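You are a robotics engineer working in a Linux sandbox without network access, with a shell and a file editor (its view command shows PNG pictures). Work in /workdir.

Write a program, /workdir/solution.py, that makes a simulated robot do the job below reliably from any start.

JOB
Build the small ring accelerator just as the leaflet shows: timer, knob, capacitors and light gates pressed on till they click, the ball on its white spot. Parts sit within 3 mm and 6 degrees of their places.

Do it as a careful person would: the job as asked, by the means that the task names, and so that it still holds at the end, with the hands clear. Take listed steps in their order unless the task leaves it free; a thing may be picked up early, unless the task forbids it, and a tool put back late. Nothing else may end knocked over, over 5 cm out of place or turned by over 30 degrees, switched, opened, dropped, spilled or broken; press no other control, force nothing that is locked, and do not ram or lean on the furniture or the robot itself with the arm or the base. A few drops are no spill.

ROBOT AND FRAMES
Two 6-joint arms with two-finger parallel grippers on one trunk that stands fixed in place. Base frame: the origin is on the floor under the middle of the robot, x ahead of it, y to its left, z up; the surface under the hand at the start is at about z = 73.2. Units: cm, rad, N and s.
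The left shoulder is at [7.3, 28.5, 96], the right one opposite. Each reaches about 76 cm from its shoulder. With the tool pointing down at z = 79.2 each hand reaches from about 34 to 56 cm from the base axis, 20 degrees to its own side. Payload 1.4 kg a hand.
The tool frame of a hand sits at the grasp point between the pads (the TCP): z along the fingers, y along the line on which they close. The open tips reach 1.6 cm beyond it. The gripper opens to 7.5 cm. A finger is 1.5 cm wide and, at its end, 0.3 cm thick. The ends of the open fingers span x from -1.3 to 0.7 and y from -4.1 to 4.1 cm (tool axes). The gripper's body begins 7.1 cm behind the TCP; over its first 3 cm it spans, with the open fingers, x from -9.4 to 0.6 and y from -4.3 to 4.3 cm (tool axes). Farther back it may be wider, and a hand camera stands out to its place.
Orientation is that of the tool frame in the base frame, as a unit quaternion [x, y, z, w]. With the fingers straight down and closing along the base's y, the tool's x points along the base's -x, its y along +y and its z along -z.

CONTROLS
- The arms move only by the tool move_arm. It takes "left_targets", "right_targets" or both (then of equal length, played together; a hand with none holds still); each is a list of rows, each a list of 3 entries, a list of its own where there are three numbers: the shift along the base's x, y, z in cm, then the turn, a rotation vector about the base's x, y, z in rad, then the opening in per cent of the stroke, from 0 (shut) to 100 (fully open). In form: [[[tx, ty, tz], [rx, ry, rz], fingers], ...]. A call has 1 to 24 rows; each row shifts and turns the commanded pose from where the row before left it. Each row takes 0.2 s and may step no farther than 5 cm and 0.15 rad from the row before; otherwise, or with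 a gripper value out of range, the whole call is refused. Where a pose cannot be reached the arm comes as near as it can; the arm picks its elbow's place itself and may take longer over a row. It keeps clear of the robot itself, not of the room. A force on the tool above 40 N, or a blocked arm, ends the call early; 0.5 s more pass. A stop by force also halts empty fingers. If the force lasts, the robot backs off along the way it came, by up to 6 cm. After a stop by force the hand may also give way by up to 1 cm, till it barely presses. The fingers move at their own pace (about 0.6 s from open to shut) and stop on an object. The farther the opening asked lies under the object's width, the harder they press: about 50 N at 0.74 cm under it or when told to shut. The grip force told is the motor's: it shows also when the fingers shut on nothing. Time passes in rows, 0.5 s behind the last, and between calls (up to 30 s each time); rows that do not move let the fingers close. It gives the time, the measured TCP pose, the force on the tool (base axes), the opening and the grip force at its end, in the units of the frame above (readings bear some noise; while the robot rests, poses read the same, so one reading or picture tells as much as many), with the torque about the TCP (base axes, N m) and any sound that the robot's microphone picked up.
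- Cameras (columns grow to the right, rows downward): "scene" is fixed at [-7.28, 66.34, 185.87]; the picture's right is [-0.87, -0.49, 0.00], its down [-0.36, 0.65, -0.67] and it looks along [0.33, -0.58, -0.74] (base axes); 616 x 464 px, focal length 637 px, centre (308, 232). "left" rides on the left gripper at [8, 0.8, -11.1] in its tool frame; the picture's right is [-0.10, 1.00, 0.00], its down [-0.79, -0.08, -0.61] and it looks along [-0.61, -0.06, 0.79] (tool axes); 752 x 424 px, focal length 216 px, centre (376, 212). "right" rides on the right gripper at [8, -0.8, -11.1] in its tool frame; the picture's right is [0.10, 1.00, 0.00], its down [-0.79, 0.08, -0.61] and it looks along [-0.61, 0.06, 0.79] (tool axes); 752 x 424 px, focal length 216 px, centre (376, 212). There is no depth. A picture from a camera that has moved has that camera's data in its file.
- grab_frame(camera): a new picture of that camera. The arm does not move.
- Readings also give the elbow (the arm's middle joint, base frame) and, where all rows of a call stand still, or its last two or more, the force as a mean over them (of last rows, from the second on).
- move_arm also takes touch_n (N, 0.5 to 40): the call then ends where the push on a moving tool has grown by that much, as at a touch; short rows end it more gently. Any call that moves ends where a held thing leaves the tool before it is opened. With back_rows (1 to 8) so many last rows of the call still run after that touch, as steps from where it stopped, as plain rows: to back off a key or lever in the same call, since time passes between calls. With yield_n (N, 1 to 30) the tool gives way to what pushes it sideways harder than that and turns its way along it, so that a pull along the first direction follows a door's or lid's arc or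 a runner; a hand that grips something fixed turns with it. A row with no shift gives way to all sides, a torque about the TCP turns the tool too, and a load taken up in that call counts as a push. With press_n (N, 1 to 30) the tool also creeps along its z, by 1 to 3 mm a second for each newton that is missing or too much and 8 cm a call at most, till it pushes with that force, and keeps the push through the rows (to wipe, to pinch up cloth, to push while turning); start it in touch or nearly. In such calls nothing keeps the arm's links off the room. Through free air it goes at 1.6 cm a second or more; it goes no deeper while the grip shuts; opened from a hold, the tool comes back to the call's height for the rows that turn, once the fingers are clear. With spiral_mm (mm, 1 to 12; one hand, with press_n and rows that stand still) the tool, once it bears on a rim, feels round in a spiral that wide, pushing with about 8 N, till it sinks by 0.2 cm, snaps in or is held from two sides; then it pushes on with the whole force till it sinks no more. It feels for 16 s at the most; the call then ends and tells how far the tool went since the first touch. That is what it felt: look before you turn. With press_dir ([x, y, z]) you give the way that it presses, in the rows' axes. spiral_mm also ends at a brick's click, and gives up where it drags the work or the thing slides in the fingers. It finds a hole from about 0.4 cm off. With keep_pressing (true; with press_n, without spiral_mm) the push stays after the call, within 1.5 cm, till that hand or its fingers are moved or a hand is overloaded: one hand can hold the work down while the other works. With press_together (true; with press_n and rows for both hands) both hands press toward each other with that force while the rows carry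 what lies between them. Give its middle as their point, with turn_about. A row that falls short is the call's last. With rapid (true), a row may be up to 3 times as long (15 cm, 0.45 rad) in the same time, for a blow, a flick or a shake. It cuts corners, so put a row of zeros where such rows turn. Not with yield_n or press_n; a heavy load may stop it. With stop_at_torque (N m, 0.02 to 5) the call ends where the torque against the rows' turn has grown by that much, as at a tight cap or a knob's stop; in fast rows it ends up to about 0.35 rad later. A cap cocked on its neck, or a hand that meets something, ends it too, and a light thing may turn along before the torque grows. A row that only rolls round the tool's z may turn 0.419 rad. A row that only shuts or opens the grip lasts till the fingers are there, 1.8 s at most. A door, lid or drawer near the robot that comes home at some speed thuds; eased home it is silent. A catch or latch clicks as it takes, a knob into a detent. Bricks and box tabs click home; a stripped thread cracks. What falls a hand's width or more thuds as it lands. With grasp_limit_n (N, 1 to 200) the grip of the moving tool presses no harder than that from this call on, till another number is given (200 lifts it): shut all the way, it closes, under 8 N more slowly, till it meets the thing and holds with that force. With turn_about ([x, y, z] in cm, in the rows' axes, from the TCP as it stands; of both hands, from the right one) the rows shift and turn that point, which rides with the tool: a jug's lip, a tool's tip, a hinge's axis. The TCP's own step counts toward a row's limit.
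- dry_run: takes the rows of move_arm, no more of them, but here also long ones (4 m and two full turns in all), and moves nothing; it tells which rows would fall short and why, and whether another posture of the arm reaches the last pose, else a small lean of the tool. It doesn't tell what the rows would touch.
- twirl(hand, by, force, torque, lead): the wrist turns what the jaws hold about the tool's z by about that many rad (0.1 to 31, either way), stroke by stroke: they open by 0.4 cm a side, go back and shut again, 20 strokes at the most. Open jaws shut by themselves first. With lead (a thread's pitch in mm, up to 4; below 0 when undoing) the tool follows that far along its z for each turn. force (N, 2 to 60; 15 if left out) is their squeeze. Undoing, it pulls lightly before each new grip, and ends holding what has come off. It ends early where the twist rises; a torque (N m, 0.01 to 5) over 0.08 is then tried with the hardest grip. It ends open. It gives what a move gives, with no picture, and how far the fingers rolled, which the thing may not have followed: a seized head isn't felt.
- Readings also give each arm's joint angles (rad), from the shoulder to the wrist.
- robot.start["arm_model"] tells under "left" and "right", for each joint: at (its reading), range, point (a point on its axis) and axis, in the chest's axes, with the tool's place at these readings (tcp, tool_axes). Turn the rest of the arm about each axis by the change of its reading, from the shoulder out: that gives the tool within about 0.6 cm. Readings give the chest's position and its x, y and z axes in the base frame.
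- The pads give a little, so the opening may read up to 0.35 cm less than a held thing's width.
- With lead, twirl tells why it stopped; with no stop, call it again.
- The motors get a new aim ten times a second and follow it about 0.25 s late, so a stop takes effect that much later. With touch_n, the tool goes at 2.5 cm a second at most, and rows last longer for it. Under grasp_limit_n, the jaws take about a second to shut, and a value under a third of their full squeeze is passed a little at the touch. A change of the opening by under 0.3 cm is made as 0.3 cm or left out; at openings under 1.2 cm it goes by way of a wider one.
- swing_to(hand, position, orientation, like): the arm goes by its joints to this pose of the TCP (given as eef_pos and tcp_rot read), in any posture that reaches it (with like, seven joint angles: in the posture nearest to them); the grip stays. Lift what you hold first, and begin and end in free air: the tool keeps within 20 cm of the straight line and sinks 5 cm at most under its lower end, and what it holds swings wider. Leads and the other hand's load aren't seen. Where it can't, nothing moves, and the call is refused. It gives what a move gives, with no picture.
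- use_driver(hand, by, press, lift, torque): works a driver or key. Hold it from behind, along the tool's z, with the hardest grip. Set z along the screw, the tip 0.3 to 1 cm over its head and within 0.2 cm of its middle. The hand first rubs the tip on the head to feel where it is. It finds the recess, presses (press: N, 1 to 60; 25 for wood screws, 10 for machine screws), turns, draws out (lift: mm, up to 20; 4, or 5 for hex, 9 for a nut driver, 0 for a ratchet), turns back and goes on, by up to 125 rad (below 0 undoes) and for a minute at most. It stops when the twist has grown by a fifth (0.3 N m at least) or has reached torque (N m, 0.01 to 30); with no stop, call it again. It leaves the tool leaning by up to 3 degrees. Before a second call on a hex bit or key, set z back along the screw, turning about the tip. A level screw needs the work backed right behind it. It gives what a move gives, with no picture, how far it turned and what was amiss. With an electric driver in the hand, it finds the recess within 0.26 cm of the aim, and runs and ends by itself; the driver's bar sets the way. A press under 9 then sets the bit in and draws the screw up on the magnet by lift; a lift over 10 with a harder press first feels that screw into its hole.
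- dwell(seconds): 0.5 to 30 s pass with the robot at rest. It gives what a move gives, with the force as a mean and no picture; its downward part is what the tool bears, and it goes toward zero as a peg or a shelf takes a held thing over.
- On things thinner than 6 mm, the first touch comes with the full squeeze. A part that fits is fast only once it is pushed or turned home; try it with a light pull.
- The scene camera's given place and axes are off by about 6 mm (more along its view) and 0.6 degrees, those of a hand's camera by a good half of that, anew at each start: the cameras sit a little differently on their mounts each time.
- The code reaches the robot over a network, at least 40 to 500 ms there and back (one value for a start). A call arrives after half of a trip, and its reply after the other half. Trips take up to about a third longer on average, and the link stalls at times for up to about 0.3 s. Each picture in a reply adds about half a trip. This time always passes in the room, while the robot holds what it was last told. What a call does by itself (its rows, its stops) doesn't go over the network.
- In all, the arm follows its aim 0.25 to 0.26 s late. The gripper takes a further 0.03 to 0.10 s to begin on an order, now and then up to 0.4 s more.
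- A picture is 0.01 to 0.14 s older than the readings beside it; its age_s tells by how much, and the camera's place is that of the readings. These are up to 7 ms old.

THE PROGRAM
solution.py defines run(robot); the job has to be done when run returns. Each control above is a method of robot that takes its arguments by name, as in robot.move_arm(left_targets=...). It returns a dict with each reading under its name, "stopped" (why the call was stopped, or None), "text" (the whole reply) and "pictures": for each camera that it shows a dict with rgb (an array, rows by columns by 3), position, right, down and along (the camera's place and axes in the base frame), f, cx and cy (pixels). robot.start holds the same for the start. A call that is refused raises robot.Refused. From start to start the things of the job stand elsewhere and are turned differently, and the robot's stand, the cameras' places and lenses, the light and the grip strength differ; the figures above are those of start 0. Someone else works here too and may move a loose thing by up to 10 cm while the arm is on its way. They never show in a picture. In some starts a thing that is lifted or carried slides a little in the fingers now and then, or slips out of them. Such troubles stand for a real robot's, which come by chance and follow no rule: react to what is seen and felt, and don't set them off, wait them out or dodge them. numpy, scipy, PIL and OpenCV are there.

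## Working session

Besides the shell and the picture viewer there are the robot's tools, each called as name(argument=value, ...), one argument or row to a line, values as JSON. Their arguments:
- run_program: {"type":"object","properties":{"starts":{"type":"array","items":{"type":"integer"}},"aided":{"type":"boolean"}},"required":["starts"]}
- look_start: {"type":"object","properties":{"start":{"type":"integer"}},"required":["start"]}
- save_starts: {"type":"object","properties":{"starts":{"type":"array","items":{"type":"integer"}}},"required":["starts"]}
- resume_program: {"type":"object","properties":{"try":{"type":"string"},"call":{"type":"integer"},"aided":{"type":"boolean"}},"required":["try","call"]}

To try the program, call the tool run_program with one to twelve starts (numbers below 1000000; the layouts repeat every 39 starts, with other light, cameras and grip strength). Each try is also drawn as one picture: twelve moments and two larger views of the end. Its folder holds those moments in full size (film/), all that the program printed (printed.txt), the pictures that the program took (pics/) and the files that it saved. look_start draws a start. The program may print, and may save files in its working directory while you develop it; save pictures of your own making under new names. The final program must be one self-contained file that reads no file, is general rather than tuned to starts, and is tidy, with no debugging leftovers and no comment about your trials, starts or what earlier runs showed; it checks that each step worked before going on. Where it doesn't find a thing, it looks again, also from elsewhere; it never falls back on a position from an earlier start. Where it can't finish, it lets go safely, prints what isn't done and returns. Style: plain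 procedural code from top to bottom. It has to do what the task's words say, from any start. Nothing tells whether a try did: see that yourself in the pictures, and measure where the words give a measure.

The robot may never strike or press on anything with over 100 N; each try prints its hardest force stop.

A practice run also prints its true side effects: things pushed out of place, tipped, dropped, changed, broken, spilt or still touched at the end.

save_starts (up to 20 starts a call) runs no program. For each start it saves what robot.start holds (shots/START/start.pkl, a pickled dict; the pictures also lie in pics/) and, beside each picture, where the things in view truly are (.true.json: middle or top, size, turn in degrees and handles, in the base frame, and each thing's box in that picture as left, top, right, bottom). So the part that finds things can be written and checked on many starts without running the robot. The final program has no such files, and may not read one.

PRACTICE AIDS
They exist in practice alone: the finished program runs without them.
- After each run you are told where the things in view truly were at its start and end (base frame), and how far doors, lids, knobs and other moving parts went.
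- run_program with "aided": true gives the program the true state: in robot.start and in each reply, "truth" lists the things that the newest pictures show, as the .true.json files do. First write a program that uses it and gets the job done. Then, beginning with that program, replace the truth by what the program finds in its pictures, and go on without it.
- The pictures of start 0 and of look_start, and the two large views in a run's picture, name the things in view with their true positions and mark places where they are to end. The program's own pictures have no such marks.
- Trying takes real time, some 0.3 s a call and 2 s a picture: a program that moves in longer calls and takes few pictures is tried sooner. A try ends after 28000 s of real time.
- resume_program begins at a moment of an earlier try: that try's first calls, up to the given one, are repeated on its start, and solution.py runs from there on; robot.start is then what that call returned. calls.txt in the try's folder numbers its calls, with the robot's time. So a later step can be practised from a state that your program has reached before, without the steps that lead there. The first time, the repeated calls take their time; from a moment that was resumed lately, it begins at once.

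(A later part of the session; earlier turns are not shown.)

```bash
cd /workdir; cat src/4_find.py
```

```text
# ---------------------------------------------------------------- finding things by colour
# A colour is three ranges: of log(red / green), of log(blue / green) and of log brightness,
# after the picture has been balanced on the mat.

MAT_COLOUR = np.array([68, 90, 77]) / 255
COLOURS = {"mat": ((-0.55, -0.15), (-0.35, -0.04), (-2.4, 0)), "lime": ((-2, -0.55), (-2, -0.25), (-2, 1)),
           "blue": ((-2, -0.2), (0.24, 2), (-3, 1)), "purple": ((0.08, 1), (0.22, 2), (-3, 1)),
           "red": ((0.5, 3), (-0.34, 0.3), (-3, 1)), "orange": ((0.38, 1.1), (-3, -0.42), (-3, 1)),
           "yellow": ((-0.12, 0.34), (-3, -0.66), (-3, 1)), "grey": ((-0.2, 0.04), (0.02, 0.25), (-2.2, -0.3)),
           "dark": ((-0.15, 0.28), (-0.13, 0.25), (-5, -1.3)), "pale": ((-0.13, 0.075), (-0.08, 0.09), (-0.95, 1)),
           "table": ((0.07, 0.3), (-0.27, -0.06), (-1.2, 1))}


def colour_mask(view, colour, shadow=0.0):
    """The pixels of a colour, which may lie in a shadow so deep."""
    if view.shades is None:
        logs = np.log(cv2.GaussianBlur(view.light, (0, 0), 0.6) + 0.002) / 2.2
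        red, green, blue = np.moveaxis(logs, 2, 0)
        mat = (abs(green - red - 0.3) < 0.15) & (abs(green - blue - 0.17) < 0.12)
        if mat.sum() > 6000:
            view.arm.balance = (np.log(MAT_COLOUR) - np.median(logs[mat][::7], 0)).astype(np.float32)
        logs += view.arm.balance
        view.shades = np.dstack([logs[..., 0] - logs[..., 1], logs[..., 2] - logs[..., 1], logs.max(2)])
    low, high = np.transpose(COLOURS[colour])
    return cv2.inRange(view.shades, low - [0, 0, shadow], high) > 0


def seen_share(views, colour, unseen=0.0):
    """For each cell of the table, the share of the views that show this colour there."""
    maps = [ground_map(view, colour_mask(view, colour).astype(np.uint8), MAT_TOP) for view in views]
    hits, looks = sum(found * shown.astype(int) for found, shown in maps), sum(shown.astype(int) for _, shown in maps)
    return np.where(looks, hits / np.maximum(looks, 1), unseen).astype(np.float32)


def find_mat(views):
    """Finds the mat, calibrates on its edges, and gives its front, back, right and left limit."""
    size = [round(2 * half / CELL) | 1 for half in MAT_HALF]
    cover = cv2.blur(seen_share(views, "mat", 0.5), size, borderType=cv2.BORDER_CONSTANT)
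    at = np.unravel_index(cover.argmax(), cover.shape)
    world.state[MAT.slot] = GROUND_X[at], GROUND_Y[at], 0
    if sum(track_mat(view, screens_of(view, [])) for view in views) < 3:
        raise Trouble("the mat is not to be found")
    for view in views:
        view.pose = camera_at(view.arm, view.q)
    return [middle + side * half for middle, half in zip(world.state[MAT.slot], MAT_HALF) for side in (-1, 1)]


def find_fixtures(views):
    """The foot of the leaflet and the middles of the spools on either side of it."""
    behind = (GROUND_X > world.mat[1] - 2) & (GROUND_X < world.mat[1] + 24)
    white, table = seen_share(views, "pale"), seen_share(views, "table")

    def foot(x, y):
        face, before = (x > 0) & (x < 3) & (abs(y) < 21), (x < 0) & (x > -3) & (abs(y) < 21)
        return balanced(face, before | ((x > -1) & (x < 2) & (abs(abs(y) - 22.5) < 1.5)))

    _, leaflet = best_place(white, foot, np.arange(-16, 17, 2) * DEG, behind & (GROUND_X < world.mat[1] + 14))
    spools = []
    for side in (-1, 1):
        beside = behind & (side * (GROUND_Y - leaflet[1, 3]) > 28) & (GROUND_X > world.mat[1] + 9)
        beside &= (GROUND_Y > world.mat[2]) & (GROUND_Y < world.mat[3] + 5)
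        spools.append(best_place(1 - table.clip(0, 0.5) * 2, lambda x, y: balanced(
            (x < 2) & (np.hypot(x, y) < 10), (x < 2) & (abs(np.hypot(x, y) - 11.5) < 1.5)), [0], beside)[1])
    return leaflet, spools


def on_mat(x, y, margin=0.0):
    x0, y0, yaw = world.state[MAT.slot]
    x, y = x - x0, y - y0
    return (abs(x + yaw * y) < MAT_HALF[0] - margin) & (abs(y - yaw * x) < MAT_HALF[1] - margin)


def on_board(x, y, margin=0.0):
    return (abs(carry(inverse(board_pose()), [(x, y, 0)])[0, :2]) + margin < BOARD_HALF).all()


def ground_height(x, y):
    """The height of what lies under a part: the board with what is built on it, the mat or the bare table."""
    if on_board(x, y):
        return np.median(heights_of(world.built, board_pose(), *np.meshgrid(x + np.linspace(-0.4, 0.4, 3), y + np.linspace(-0.4, 0.4, 3))).clip(BOARD_TOP))
    return MAT_TOP if on_mat(x, y, -0.5) else MAT_TOP - MAT_THICKNESS


def middle_of(kind, T):
    return carry(T, [kind.middle])[..., 0, :]


def resting_doubt(kind, T, length):
    """What is known of a part that lies about near this pose, as a covariance in its own frame."""
    x, y, z = middle_of(kind, T)
    if on_board(x, y, -0.8 * kind.radius):
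        height, tilt = 0.7, 12 * DEG
    elif on_mat(x, y, -kind.radius) and not on_mat(x, y, kind.radius):
        height, tilt = 0.2, 4 * DEG
    else:
        height, tilt = 0.15, 0.8 * DEG
    return restated(spread((length, length, height), (tilt, tilt, 15 * DEG)), inverse(T) @ shift(x, y, z))


def silhouette(view, kind, T):
    """Where a part with pose T in the camera's frame shows its colour and where it does not, and their corner."""
    pixels = project(view, carry(T, np.concatenate(kind.shape.solids))).clip(-200, view.size + 200)
    rim = int(np.clip(0.45 * view.focal / middle_of(kind, T)[2], 3, 7))
    corner = np.floor(pixels.min(0)).astype(int) - rim - 1
    size = np.ceil(pixels.max(0)).astype(int) + rim + 2 - corner
    mask = convex_mask(view, kind.shape.solids, T, np.zeros(size[::-1], np.uint8), 1, corner)
    mask[(grown(mask, rim) > 0) & (mask == 0)] = 2
    for patch, normal in kind.shape.patches:
        if normal is None or (T[:3, :3] @ normal) @ carry(T, patch)[0] < 0:
            convex_mask(view, [patch], T, mask, 0 if normal is None else 2, corner)
    return (mask == 1).astype(np.float32), (mask == 2).astype(np.float32), corner


def evidence_of(view, colour, unknown, shadow=0.0):
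    """1 where the picture shows the colour, 0 where it does not, and in between where it cannot tell."""
    return np.where(unknown, 0.45, colour_mask(view, colour, shadow)).astype(np.float32)


def likeness(view, kind, T, evidence, reach):
    """How well a part's silhouette fits the colour when it may slide by some pixels, and by which it slides."""
    if middle_of(kind, T)[2] < 4:
        return 0.0, np.zeros(2)
    body, rim, corner = silhouette(view, kind, T)
    window = cv2.warpAffine(evidence, np.c_[np.eye(2), reach - corner].astype(float), np.add(body.shape[::-1], 2 * reach).tolist(),
                            flags=cv2.INTER_NEAREST, borderValue=0.45)
    extra = cv2.matchTemplate((window == 1).astype(np.float32), rim, cv2.TM_CCORR)
    scores = cv2.matchTemplate(window, body, cv2.TM_CCORR) / (body.sum() + extra + 1)
    return float(scores.max()), np.array(np.unravel_index(scores.argmax(), scores.shape))[::-1] - reach


def point_under(view, pixel, z):
    ray = view.pose[:3, :3] @ np.r_[(pixel - view.centre) / view.focal, 1]
    return view.pose[:3, 3] + ray * (z - view.pose[2, 3]) / min(ray[2], -1e-3)


def slid(view, kind, T, pixels):
    """The pose, moved along the table so that it shows so many pixels away."""
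    middle = middle_of(kind, T)
    there = point_under(view, project(view, carry(inverse(view.pose), [middle]))[0] + pixels, middle[2])
    return shift(*(there - middle)) @ T


def colour_candidates(view, kind, evidence, edges, reach):
    """Where the part's colour ends, across each sample of its silhouette."""
    body, rim, corner = silhouette(view, kind, edges.pose)
    near = edges.pixels[:, None] - corner + np.array([[-2], [2]]) * edges.normals[:, None]
    inward = pixels_at(body, near) * pixels_at(rim, near)[:, ::-1]
    steps = np.arange(-reach - 3, reach + 3.01)
    profile = pixels_at(evidence, edges.pixels[:, None] + steps[:, None] * edges.normals[:, None])
    fall = (profile[:, :-4] + profile[:, 1:-3] - profile[:, 3:-1] - profile[:, 4:]) / 2
    return peaks((inward[:, :1] - inward[:, 1:]) * fall - 0.6, steps[2:-2], 2.0)


def lamp_vote(view, kind, T):
    """1 if the red lamp of a light gate shows where this pose has it, -1 if it ought to but does not."""
    lamp = carry(T, [(0, 0, 2.85)])[0]
    pixel = project(view, lamp)
    if kind is not GATE or unit(lamp) @ T[:3, 2] > -0.15 or not inside(view, pixel, 4):
        return 0
    u, v = pixel.round().astype(int)
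    red, blue, _ = np.moveaxis(view.shades[v - 2:v + 3, u - 2:u + 3], 2, 0)
    return 0 if gripper_mask(view)[v, u] else 1 if (red + blue.clip(None, 0)).max() > 0.25 else -1


def rated(view, kind, fit, doubt, evidence):
    """Adds to a fit its covariance, how well the colour matches, and its merit on the whole."""
    fit.doubt = np.linalg.inv(np.linalg.inv(doubt) + fit.information)
    fit.match = likeness(view, kind, fit.pose, evidence, 1)[0]
    fit.merit = fit.match + 0.4 * fit.score + 0.06 * lamp_vote(view, kind, fit.pose)
    return fit


def fit_part(view, kind, T, doubt, evidence, screens, start=None):
    """Fits a part near pose T in the camera's frame: roughly by its colour, then finely by its edges."""
    scale = view.focal / max(middle_of(kind, T)[2], 5)
    search = [(int(reach * scale) + 3, reach * scale / 2 + 1) for reach in (0.9, 0.4)]
    rough = fit_edges(view, kind.shape, T, doubt, (), search, start, partial(colour_candidates, view, kind, evidence))
    return rated(view, kind, fit_edges(view, kind.shape, T, doubt, screens, NARROW, rough.pose), doubt, evidence)


def fit_resting(view, kind, T, evidence, screens):
    """Fits a part that lies about near pose T."""
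    fit = fit_part(view, kind, inverse(view.pose) @ T, resting_doubt(kind, T, 1.0), evidence, screens)
    fit.pose = view.pose @ fit.pose
    return fit


def search_part(view, kind, evidence, pixel, reach, screens, any_rest):
    """The best of all ways in which a part may lie near a pixel."""
    back, found = inverse(view.pose), []
    for rests in (kind.rests[:kind.usual_rests], kind.rests[kind.usual_rests:] if any_rest else []):
        tries = []
        for rest in rests:
            x, y, _ = point_under(view, pixel, MAT_TOP + middle_of(kind, rest)[2])
            yaws = np.arange(0, 360 / (len(kind.twins) if abs(rest[2, 2]) > 0.9 else 1), 15) * DEG
            poses = shift(x, y, ground_height(x, y)) @ turn("z", yaws) @ rest
            matches, slides = zip(*(likeness(view, kind, back @ T, evidence, reach) for T in poses))
            best = matches >= np.maximum(np.roll(matches, 1), np.roll(matches, -1)).clip(0.35)
            tries += [(matches[k], slid(view, kind, poses[k], slides[k])) for k in np.flatnonzero(best)]
        fits = [fit_resting(view, kind, T, evidence, screens) for _, T in sorted(tries, key=lambda t: -t[0])[:5]]
        for fit in fits:
            fit.merit -= 0.05 * bool(found)
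        found += fits
        if found and max(fit.match for fit in found) > 0.8:
            break
    return max(found, key=lambda fit: fit.merit, default=None)


def surroundings(view, part=None, built=True):
    """The kinds of the parts other than this one, each with its pose in the camera's frame."""
    poses = [board_pose() @ other.place if built and other.place is not None else
             tool_at(view.arm, view.q) @ view.arm.in_hand if other is view.arm.load else other.pose for other in world.parts]
    return [(other.kind, inverse(view.pose) @ T) for other, T in zip(world.parts, poses) if other is not part and T is not None]


def screens_of(view, parts):
    """The gripper, the board and these parts, as shapes with poses in the camera's frame."""
    return [gripper_screen(view), (BARE_BOARD, inverse(view.pose) @ board_pose())] + [(kind.shape, T) for kind, T in parts]


def covered(view, parts, colour=None, before=np.inf):
    """The pixels hidden by the gripper, the board's fittings, and parts that have this colour or lie nearer than a distance."""
    mask = np.zeros(view.size[::-1], np.uint8)
    convex_mask(view, BARE_BOARD.solids[1:], inverse(view.pose) @ board_pose(), mask)
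    for kind, T in parts:
        convex_mask(view, [s for s in kind.shape.solids if kind.colour == colour or norm(carry(T, s).mean(0)) < before], T, mask)
    return (grown(mask, 2) > 0) | gripper_mask(view)


def setting(view, part, T, shadow=0.0):
    """For a part near pose T in the camera's frame: the evidence of its colour, and the screens that may hide it."""
    kind, middle = part.kind, middle_of(part.kind, T)
    near = [(other, at) for other, at in surroundings(view, part)
            if norm(np.cross(middle_of(other, at), unit(middle))) < other.radius + 2 * kind.radius + 1]
    return evidence_of(view, kind.colour, covered(view, near, kind.colour, norm(middle)), shadow), screens_of(view, near)


def refit(view, part, T, tight, wide, starts):
    """Fits a part within a tight covariance of pose T in the camera's frame, unless it has clearly shifted."""
    kind, (evidence, screens) = part.kind, setting(view, part, T, 0.5)
    kept = rated(view, kind, fit_edges(view, kind.shape, T, tight, screens, MEDIUM[1:]), tight, evidence)
    fits = [rated(view, kind, fit_edges(view, kind.shape, T, wide, screens, MEDIUM[1:], start), wide, evidence) for start in starts]
    fits += [fit_part(view, kind, T, wide, evidence, screens, start) for start in starts[::3]]
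    in_view = max(kept.support, 1e-3) / max(kept.score, 1e-3)

    def merit(fit):
        step = gap(T, fit.pose)
        return 0.7 * fit.match + min(fit.support / in_view, 1) + (0.15 if fit is kept else -0.02 * step @ np.linalg.solve(wide, step))

    best = max([kept, *fits], key=merit)
    best.shifted = best is not kept
    note("   refit", kept.match, kept.score, gap(T, kept.pose) * [10, 10, 10, 57, 57, 57], "free", max(map(merit, fits)) - merit(kept), gap(T, max(fits, key=merit).pose) * [10, 10, 10, 57, 57, 57])
    return best


def may_lie_at(x, y):
    """Whether a part can lie there, on the table before or between the fixtures."""
    front, back, right, left = world.mat
    cell = ((np.array([x, y]) - RELIEF_CORNER) / GRAIN).astype(int).clip(0, np.subtract(RELIEF_SIZE, 1))
    return front - 3 < x < back + 20 and right - 3.5 < y < left + 6 + 0.4 * (x - front) and (world.fixed[tuple(cell)] < 77 or x < back)


def in_sight(eye, spot):
    """Whether the fixtures leave the view from the eye to a spot free."""
    return headroom(world.fixed, np.linspace(eye, spot + 3 * unit(eye - spot), 30, axis=-2)) > 0


def sightings(view, kind, steepness):
    """Parts of a kind that the view shows apart from the known ones, at no flatter an angle than this."""
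    evidence = evidence_of(view, kind.colour, covered(view, surroundings(view)))
    count, _, boxes, centres = cv2.connectedComponentsWithStats(
        cv2.morphologyEx((evidence == 1).astype(np.uint8), cv2.MORPH_CLOSE, np.ones((3, 3))))
    found = []
    for (_, _, width, height, area), centre in zip(boxes[1:], centres[1:]):
        spot = point_under(view, centre, MAT_TOP + 1)
        sight = spot - view.pose[:3, 3]
        scale = view.focal / (sight @ view.pose[:3, 2])
        if -unit(sight)[2] < steepness or scale < 9 * steepness - 1.5 or not may_lie_at(*spot[:2]):
            continue
        size = kind.radius * scale
        if 0.25 < area / size ** 2 < 12 and in_sight(view.pose[:3, 3], spot):
            reach = int(0.3 * size + abs(max(width, height) / 2 - 0.8 * size)) + 2
            fit = search_part(view, kind, evidence, centre, reach, [gripper_screen(view)], kind.name in world.upset)
            if fit and fit.match > 0.5:
                show("seen_" + kind.colour, view, kind.shape, Record(pose=inverse(view.pose) @ fit.pose, score=fit.match))
                found.append(fit)
    return found


def shows(view, spot):
    seen = carry(inverse(view.pose), [spot])[0]
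    pixel = project(view, seen)
    return (seen[2] > 4 and inside(view, pixel, 15) and not gripper_mask(view)[tuple(pixel[::-1].astype(int))]
            and in_sight(view.pose[:3, 3], spot))


def agreement(views, kind, T):
    """How well the three best views bear out that a part lies there."""
    ranked = []
    for view in views:
        if shows(view, middle_of(kind, T)):
            ranked.append((norm(middle_of(kind, T) - view.pose[:3, 3]) ** 2 / (view.pose[2, 3] - MAT_TOP), view))
    matches = [likeness(view, kind, inverse(view.pose) @ T, evidence_of(view, kind.colour, gripper_mask(view)), 3)[0]
               for _, view in sorted(ranked, key=lambda pair: pair[0])[:3]]
    return np.mean(matches + matches[:1]) if matches else 0.0


def swap_ends(capacitor):
    flip = shift(z=3.4) @ turn("x", PI)
    capacitor.pose, capacitor.doubt = capacitor.pose @ flip, restated(capacitor.doubt, flip)


def note_print(view, part):
    """Weighs which end of a capacitor bears the print, which is its top, and turns its pose to suit."""
    T, red = inverse(view.pose) @ part.pose, colour_mask(view, "red")
    x, y = (grid.ravel() for grid in np.meshgrid(np.linspace(-0.55, 0.55, 9), np.linspace(-1.3, 1.3, 19)))
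    for z, side in ((3.4, 1), (0, -1)):
        points = carry(T, np.c_[x, y, np.full(len(x), z)])
        pixels = project(view, points)
        facing = -side * unit(points.mean(0)) @ T[:3, 2]
        if facing > 0.3 and points[:, 2].min() > 3 and inside(view, pixels).all():
            u, v = pixels.round().astype(int).T
            if not covered(view, surroundings(view, part), "red", norm(points.mean(0)))[v, u].any():
                part.top_known += side * np.clip((0.85 - red[v, u].mean()) / 0.15, -1, 1) * (facing * view.focal / points[0, 2] / 10) ** 2
    if part.top_known < 0:
        part.top_known *= -1
        swap_ends(part)


def lost_parts():
    return [part for part in world.parts if part.pose is None and part.place is None and all(arm.load is not part for arm in world.arms)]


def collect(views, kind):
    """Gives poses to those parts of a kind that have none, as far as the views show them."""
    for steepness, least in ((0.8, 0.72), (0.62, 0.68), (0.62, 0.55), (0.4, 0.55)):
        for view in views:
            missing = [part for part in lost_parts() if part.kind is kind]
            if not missing:
                return
            fits = sightings(view, kind, steepness)
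            for fit in fits:
                fit.match = agreement(views, kind, fit.pose)
                note("seen", kind.name, middle_of(kind, fit.pose), round(fit.merit, 2), round(fit.match, 2))
            for part, fit in zip(missing, sorted((fit for fit in fits if fit.match > least), key=lambda fit: -fit.match)):
                if all(other.pose is None or norm(middle_of(other.kind, other.pose) - middle_of(kind, fit.pose)) > 1.5 for other in world.parts):
                    part.pose, part.doubt, part.top_known, part.blame = fit.pose, fit.doubt, 0.0, 0
                    note("found", kind.name, middle_of(kind, fit.pose), fit.match)
```

```bash
cd /workdir; cat src/5_move.py
```

```text
# ---------------------------------------------------------------- clearance
# A relief is a height map of all that the arms must keep above.

GRAIN = 0.2
RELIEF_CORNER, RELIEF_SIZE = np.array([-10.0, -115.0]), (550, 1050)
RELIEF_X, RELIEF_Y = np.meshgrid(*[c + GRAIN * (np.arange(n) + 0.5) for c, n in zip(RELIEF_CORNER, RELIEF_SIZE)], indexing="ij")
DOWN = turn("y", PI)


def fixed_relief():
    """The table, the robot's own shelf, and the leaflet and spools or, till they are found, the room where they may be."""
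    x, y = RELIEF_X, RELIEF_Y
    if world.mat is None:
        heights = np.where(x > 52, np.minimum(80 + 2.1 * (x - 52), 103), 80)
    else:
        heights = np.where(on_mat(x, y), MAT_TOP, MAT_TOP - MAT_THICKNESS)
        for spool in world.spools:
            heights = np.where(np.hypot(x - spool[0, 3], y - spool[1, 3]) < 10.3, MAT_TOP + 8, heights)
        back, along, _ = np.moveaxis(carry(inverse(world.leaflet), np.dstack([x, y, 0 * x])), -1, 0)
        heights = np.where((back > -0.2) & (abs(along) < 21.8), np.minimum(MAT_TOP + 1.5 + 2.3 * back, 103), heights)
    return np.where((x < 16.3) & (abs(y) < 52), 91, heights).astype(np.float32)


def top_of(planes, x, y):
    """The height of a convex solid, given by its planes, over points of the table."""
    a, b, c, d = planes.T
    level = (0.03 - d - x[..., None] * a - y[..., None] * b) / np.where(abs(c) < 1e-6, 1e-6, c)
    top, bottom = np.where(c > -1e-6, level, 1e9).min(-1), np.where(c > -1e-6, -1e9, level).max(-1)
    return np.where(top >= bottom, top - 0.03, 0)


def heights_of(shape, T, x, y):
    back = inverse(T)
    return np.max([top_of(planes @ back, x, y) for planes in shape.planes], 0)


def raise_relief(heights, shape, T):
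    back = inverse(T)
    for solid, planes in zip(shape.solids, shape.planes):
        cells = (carry(T, solid)[:, :2] - RELIEF_CORNER) / GRAIN
        area = tuple(slice(max(int(a), 0), max(int(b) + 1, 0)) for a, b in zip(cells.min(0), cells.max(0)))
        heights[area] = np.maximum(heights[area], top_of(planes @ back, RELIEF_X[area], RELIEF_Y[area]))


def relief(without=None):
    """The relief with the board and all parts that lie about, but for one."""
    heights = world.fixed.copy()
    if world.board_known:
        raise_relief(heights, world.built, board_pose())
    for part in world.parts:
        if part is not without and part.pose is not None:
            raise_relief(heights, part.kind.shape, part.pose)
    return heights


def widened(heights, margin):
    cells = round(margin / GRAIN)
    return grown(heights, cells) if cells < 5 else cv2.dilate(heights, np.ones((2 * cells - 1,) * 2))


def headroom(heights, points):
    """How far the lowest of each set of points stays above the relief."""
    i, j = (((points[..., k] - RELIEF_CORNER[k]) / GRAIN).clip(0, RELIEF_SIZE[k] - 1).astype(np.int32) for k in (0, 1))
    ground = np.take(heights.reshape(*heights.shape[:-2], -1), i * RELIEF_SIZE[1] + j, -1, mode="clip")
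    return (points[..., 2] - ground).min(-1)


def ring_of(corners, spacing):
    """Points along a closed polygon."""
    corners = np.array(corners, float)
    return np.concatenate([np.linspace(a, b, int(norm(b - a) / spacing) + 1, endpoint=False)
                           for a, b in zip(corners, np.roll(corners, -1, 0))])


def finger_cloud():
    rings = []
    for z in (FINGER_TIP, 1.2, 0.8, 0.3, -0.3, -1.1, -2, -3, -4, -4.9, -6.2):
        far, thickness = (np.interp(-z, -FINGER_SECTIONS[:, 0], FINGER_SECTIONS[:, k]) for k in (1, 2))
        rings.append(ring_of([(0.6, 0, z), (0.6, thickness, z), (far, min(thickness, 0.3 + thickness / 2), z), (far, 0, z)],
                             0.45 + 0.2 * (FINGER_TIP - z)))
    return np.concatenate(rings)


FINGER_CLOUD = finger_cloud()
CUBE = np.array([v for v in itertools.product((-1, 0, 1), repeat=3) if any(v)], float)
PALM_CLOUD = np.concatenate([ring_of(rectangle(-9.8, 1, -5, 5, z), 2) for z in (-6, -10.4)] + [cylinder(shift(-4.4, 0, -16), 3.8, 3)])


def hand_cloud(arm, opening):
    """Points on the fingers, the palm, the camera and its stalk, in the tool's frame."""
    finger = FINGER_CLOUD + [0, opening / 2, 0]
    camera = carry(arm.mount, 1.3 * CUBE - [0, 0, 0.5])
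    return np.concatenate([finger, finger * [1, -1, 1], PALM_CLOUD, camera, np.linspace(camera.mean(0), (0, 0, -13), 5)])


def arm_cloud(arm, q):
    """Points round the wrist and the forearm."""
    elbow, pitch, yaw, _ = (frame[..., :3, 3] for frame in true_frames(arm, q))
    middles = np.stack([yaw, pitch, 0.6 * pitch + 0.4 * elbow], -2)
    return (middles[..., None, :] + 5 * unit(CUBE[CUBE[:, 2] <= 0])).reshape(*q.shape[:-1], -1, 3)


def travel_room(arm, q, heights):
    """The headroom of the hand, its load and the wrist at these joint readings."""
    cloud = hand_cloud(arm, arm.opening)[::2]
    if arm.load is not None:
        cloud = np.r_[cloud, carry(arm.in_hand, arm.load.kind.shape.points[::4])]
    return np.minimum(headroom(heights, carry(tool_at(arm, q), cloud)), headroom(heights, arm_cloud(arm, q)))


# ---------------------------------------------------------------- moving

def read_arms(reply):
    world.reply = reply
    world.clicked |= any(line.startswith("heard") and ("snap" in line or "click" in line) for line in reply["text"].splitlines())
    for arm in world.arms:
        arm.q = np.delete(reply[arm.name + "_joint angles"], 2)
        arm.opening = max(reply[arm.name + "_opening"], 0.0)
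        arm.force = np.array(reply[arm.name + "_ft_force"])


def tool_now(arm):
    return tool_at(arm, arm.q)


def stated_tool(arm, q):
    return arm.base @ link_frames(arm, q)[3]


def send(arm, steps, **options):
    """Plays steps of shift and turn; tells whether something stopped them."""
    for first in range(0, len(steps), 24):
        rows = [[step[:3].tolist(), step[3:].tolist(), 100 * arm.grip / STROKE] for step in steps[first:first + 24]]
        read_arms(world.robot.move_arm(**{arm.name + "_targets": rows}, **options))
        for step in steps[first:first + 24]:
            arm.aim = moved(arm.aim, step)
        if world.reply["stopped"] or "out of reach" in world.reply["text"]:
            arm.aim = stated_tool(arm, arm.q)
            return True
    return False


def lag(arm):
    """How far the command lies ahead of the tool. The joints are soft, so this grows with any push."""
    return stride(stated_tool(arm, arm.q), arm.aim)


def ease(arm, free_lag):
    """Takes back what the command has gained since the tool last moved freely."""
    back = free_lag - lag(arm)
    n = int(max(norm(back[:3]) / 0.8, norm(back[3:]) / 0.05)) + 1
    send(arm, [back / n] * n)


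def steps_through(arm, path, length=4.5):
    """The steps along a path of joint readings, each short enough for one row."""
    steps = []
    for a, b in zip(path, path[1:]):
        for n in itertools.count(1):
            poses = stated_tool(arm, np.linspace(a, b, n + 1))
            leg = np.array([stride(A, B) for A, B in zip(poses, poses[1:])])
            if norm(leg[:, :3]).max() < length and norm(leg[:, 3:]).max() < 0.145:
                break
        steps += list(leg)
    return steps


def line_to(arm, q, T):
    """The joint readings along the straight line from q to a pose."""
    start = tool_at(arm, q)
    way = stride(start, T)
    n = int(norm(way[:3]) / 4.2) + 1
    return [q, *nearest_joints(arm, np.array([moved(start, way * k / n) for k in range(1, n + 1)]))]


def glide(arm, T, **options):
    """A straight move; tells whether something stopped it."""
    return send(arm, steps_through(arm, line_to(arm, arm.q, T)), **options)


def miss(arm, T, size):
    """How far a thing of this size at the tool is from where it would be with the tool at T."""
    way = stride(tool_now(arm), T)
    return np.hypot(norm(way[:3] * [1, 1, 0.3]), size * norm(way[3:]))


def settle(arm, T, size, tolerance, tries):
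    """Corrects the command till friction no longer keeps the tool from a pose, but does not force it there."""
    first = lag(arm)
    for _ in range(tries):
        if miss(arm, T, size) < tolerance:
            return
        note("   settle", stride(tool_now(arm), T) * [10, 10, 10, 57, 57, 57])
        glide(arm, T)
        if norm((lag(arm) - first)[:3]) > 1.6:
            note("   settle in contact", (lag(arm) - first)[:3])
            ease(arm, first)
            return


def lower(arm, T, floor, step, steer_above=-9.0):
    """Lowers the tool along the vertical through T to a height above it; tells whether something held it first."""
    first = arm.free_lag = lag(arm)
    for _ in range(30):
        now = tool_now(arm)
        height = now[2, 3] - T[2, 3]
        if height < floor + 0.15:
            return False
        note("   lower", stride(now, T) * [10, 10, 10, 57, 57, 57], "lag", (lag(arm) - first)[:3] * 10, arm.force)
        if height > steer_above:
            drop = min(max(step, 0.6 * (height - floor) * (floor >= 0)), height - floor)
            stopped = glide(arm, shift(z=height - drop) @ T, **({"touch_n": 10} if drop > 1.5 else {}))
        else:
            drop = 2 * step
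            stopped = glide(arm, shift(z=-drop) @ now)
        if stopped:
            raise Trouble("the way down is stopped: " + str(world.reply["stopped"]))
        if now[2, 3] - tool_now(arm)[2, 3] > 0.8 * drop:
            arm.free_lag = lag(arm)
        if arm.free_lag[2] - lag(arm)[2] > 0.85 or first[2] - lag(arm)[2] > 2:
            break
    return True


def rise(arm, height):
    """Goes straight up, in short steps at first; tells whether something held the tool back."""
    T, first = tool_now(arm), lag(arm)
    for z in [z for z in (0.5, 1.2) if z < height - 0.3] + [height]:
        glide(arm, shift(z=z) @ T)
        note("   rise", stride(tool_now(arm), T) * [10, 10, 10, 57, 57, 57], "lag", (lag(arm) - first)[:3] * 10, arm.force)
        if lag(arm)[2] - first[2] > 1.1:
            ease(arm, first)
            return True
    return False


def withdraw(arm, least=0.0):
    """Goes straight up till the fingers have room to open fully."""
    hands = np.concatenate([hand_cloud(arm, opening) for opening in np.linspace(arm.opening, STROKE, 3)])
    height = np.clip(0.9 - headroom(widened(relief(), 0.4), carry(tool_now(arm), hands)), least, 7)
    if height > 0.3 and rise(arm, height):
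        set_grip(arm, arm.opening + 1.5)
        rise(arm, height)


def circle(arm, step, radius):
    """Leads the command along a spiral that closes in on where a step ends, rocking it about the vertical."""
    radii, angles = np.linspace(radius, 0.15, 22), np.linspace(0, 5 * PI, 22) + 20 * radius
    spiral = radii[:, None] * np.c_[np.cos(angles), np.sin(angles), np.zeros((22, 3)), 0.06 * np.sin(1.7 * angles)]
    send(arm, np.diff([np.zeros(6), *(step + spiral), step], axis=0))


def set_grip(arm, opening, **options):
    arm.grip = float(np.clip(opening, 0, STROKE))
    send(arm, [np.zeros(6)], **options)


TUCKED = np.array([0.0, 1.55, 1.25, PI / 2, 0.0])
RISES = (0, 1.5, 3, 4.5, 6, 8, 12, 18, 25)


def ways_up(arm, T, heights):
    """The heights above a pose at which the arm is in free air, with its joint readings there."""
    q = nearest_joints(arm, shift(z=RISES) @ T)
    free = (travel_room(arm, q, heights) > 0.9) & (slack(q) > min(slack(q[0]), 0) - 0.1)
    return [(rise, joints) for rise, joints, usable in zip(RISES, q, free) if usable] or [(0, q[0])]


def route(arm, goal):
    """The lowest free way to a pose: straight up, over by the joints, and straight down."""
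    start, bare = tool_now(arm), relief()
    for heights in (np.maximum(widened(bare, 1.4), MAT_TOP + 4), widened(bare, 0.4)):
        pairs = sorted(itertools.product(ways_up(arm, start, heights), ways_up(arm, goal, heights)), key=lambda p: p[0][0] + p[1][0])
        for tucked, ((first, a), (last, b)) in itertools.product((False, True), pairs):
            over = [a, np.r_[a[0], TUCKED], np.r_[b[0], TUCKED], b] if tucked else [a, b]
            samples = np.concatenate([np.linspace(p, r, 3 + int(25 * abs(r - p).max()))[1:-1] for p, r in zip(over, over[1:])])
            high_ends = [q for q in (a, b) if tool_at(arm, q)[2, 3] > MAT_TOP + 9]
            if travel_room(arm, samples, heights).min() > min([0.8] + [travel_room(arm, q, heights) - 0.2 for q in high_ends]):
                up = line_to(arm, arm.q, shift(z=first) @ start) if first else []
                return [leg for leg in (up, over, line_to(arm, b, goal) if last else []) if leg]
    raise Trouble("no free way leads there")


def travel(arm, goal):
    """Takes the tool to a pose through free air, after parking the other arm."""
    if slack(joints_for(arm, goal)) < 0:
        raise Trouble("a pose lies out of reach")
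    for other in world.arms:
        if other is not arm and not other.parked:
            park(other)
    drive(arm, goal)


def drive(arm, goal):
    arm.parked = False
    steps = []
    for leg in route(arm, goal):
        steps += steps_through(arm, leg) + [np.zeros(6)]
    if send(arm, steps) or norm(stride(tool_now(arm), goal)[:3]) > 2.5:
        raise Trouble("the arm has not arrived: " + str(world.reply["stopped"]))


def park(arm):
    drive(arm, tool_at(arm, np.r_[-0.9, TUCKED]))
    arm.parked = True


# ---------------------------------------------------------------- looking

def wait(seconds):
    read_arms(world.robot.dwell(seconds=seconds))


def snap(arm):
    """A view from the hand's camera, taken when the arm has come to rest."""
    if arm.q[2] < LEAST_ELBOW + 0.08:
        wait(1)
    for _ in range(3):
        picture = world.robot.grab_frame(camera=arm.name)["pictures"][arm.name]
        view = make_view(arm, picture)
        if norm(stride(stated_tool(arm, arm.q) @ arm.stated_mount, camera_of(picture)) * [1, 1, 1, 20, 20, 20]) < 0.5:
            break
        note("  still moving")
        wait(1)
    return view


def viewpoints(arm, target, distance, direction=(0, 0, -1)):
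    """Free tool poses that show the target beside the gripper, each with how poorly it does so."""
    yaw, pitch, aside, away = (grid.ravel() for grid in np.meshgrid(
        np.arange(-180, 180, 15) * DEG, np.arange(10, 125, 12) * DEG, (-0.45, 0, 0.45), distance * np.array([1, 1.25, 1.6, 2])))
    mount = calibration(arm)[1]
    tools = turn("z", yaw) @ turn("y", -pitch) @ DOWN
    rays = unit(np.einsum("nij,nj->ni", (tools @ mount)[:, :3, :3], np.c_[aside, np.full(len(yaw), -0.35), np.ones(len(yaw))]))
    tools[:, :3, 3] = target - away[:, None] * rays - (tools @ mount)[:, :3, 3]
    q = joints_for(arm, tools)
    k = np.flatnonzero((slack(q) > 0.12) & (rays[:, 2] < -0.35))
    if len(k):
        clear = in_sight(target - away[k, None] * rays[k], target) | (world.mat is None)
        k = k[clear & (travel_room(arm, q[k], widened(relief(), 1.4)) > 2)]
    costs = away[k] / distance + 2.5 * (1 - rays[k] @ unit(np.array(direction, float))) + 0.3 * abs(aside[k])
    return tools[k], q[k], costs


def look_at(target, distance, direction=(0, 0, -1), arms=None):
    """A view of the target by whichever hand gives the best one."""
    choices = []
    for arm in arms or world.arms:
        tools, q, costs = viewpoints(arm, target, distance, direction)
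        costs = costs + 0.04 * norm(q - arm.q) + 0.25 * abs(q[:, 5])
        choices += [(costs[k], arm, tools[k]) for k in np.argsort(costs)[:1]]
    if not choices:
        raise Trouble("no camera can be brought there")
    _, arm, T = min(choices, key=lambda choice: choice[0])
    travel(arm, T)
    return snap(arm)


def find_board(arms):
    """Looks over the table from above till the board is found."""
    for x, y in itertools.product((36, 42, 30), (-18, -34, -2, 14)):
        view = look_at(np.array([x, y, BOARD_TOP]), 34, (0.2, 0, -1), [min(arms, key=lambda arm: abs(arm.base[1, 3] - y))])
        if search_board(view):
            world.board_known, world.board_lost = True, False
            return view
    raise Trouble("the board is not to be found")


def calibrate(arm, count):
    """Shows the board to one hand camera in postures that differ as much as they can."""
    tools, q, costs = viewpoints(arm, board_pose()[:3, 3], 24)
    good = costs < costs.min() + 0.75
    tools, q, views = tools[good], q[good], []
    used = [q[costs[good].argmin()]]
    for _ in range(count - 1):
        used.append(q[norm((q[:, None] - np.array(used)) * [2, 2, 2, 1, 1, 0.7]).min(1).argmax()])
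    for goal in [tool_at(arm, joints) for joints in used[:1] + sorted(used[1:], key=lambda joints: joints[5])]:
        travel(arm, goal)
        view = snap(arm)
        if (views and track_board(view)) or search_board(view):
            views.append(view)
    return views


def set_up(robot):
    world.__dict__.clear()
    world.robot, world.parts, world.built, world.arms = robot, [], BARE_BOARD, []
    world.mat, world.upset = None, set()
    world.board_known = world.board_lost = world.clicked = False
    world.fixed = fixed_relief()
    world.state = np.zeros(48)
    world.doubt = np.diag(np.r_[ERROR_SPREAD, ERROR_SPREAD, 1, 1, 1, 1, 1, DEG] ** 2)
    for k, (name, side) in enumerate((("left", -1), ("right", 1))):
        world.arms.append(Record(name=name, side=side, slot=np.arange(21) + 21 * k, base=shift(6, -30 * side, 96),
                                 grip=STROKE, load=None, balance=np.zeros(3, np.float32), parked=False))
    read_arms(robot.start)
    for arm in world.arms:
        picture = robot.start["pictures"][arm.name]
        arm.aim = stated_tool(arm, arm.q)
        arm.mount = arm.stated_mount = inverse(stated_tool(arm, arm.q)) @ camera_of(picture)
        find_camera_mount(arm, make_view(arm, picture))
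```

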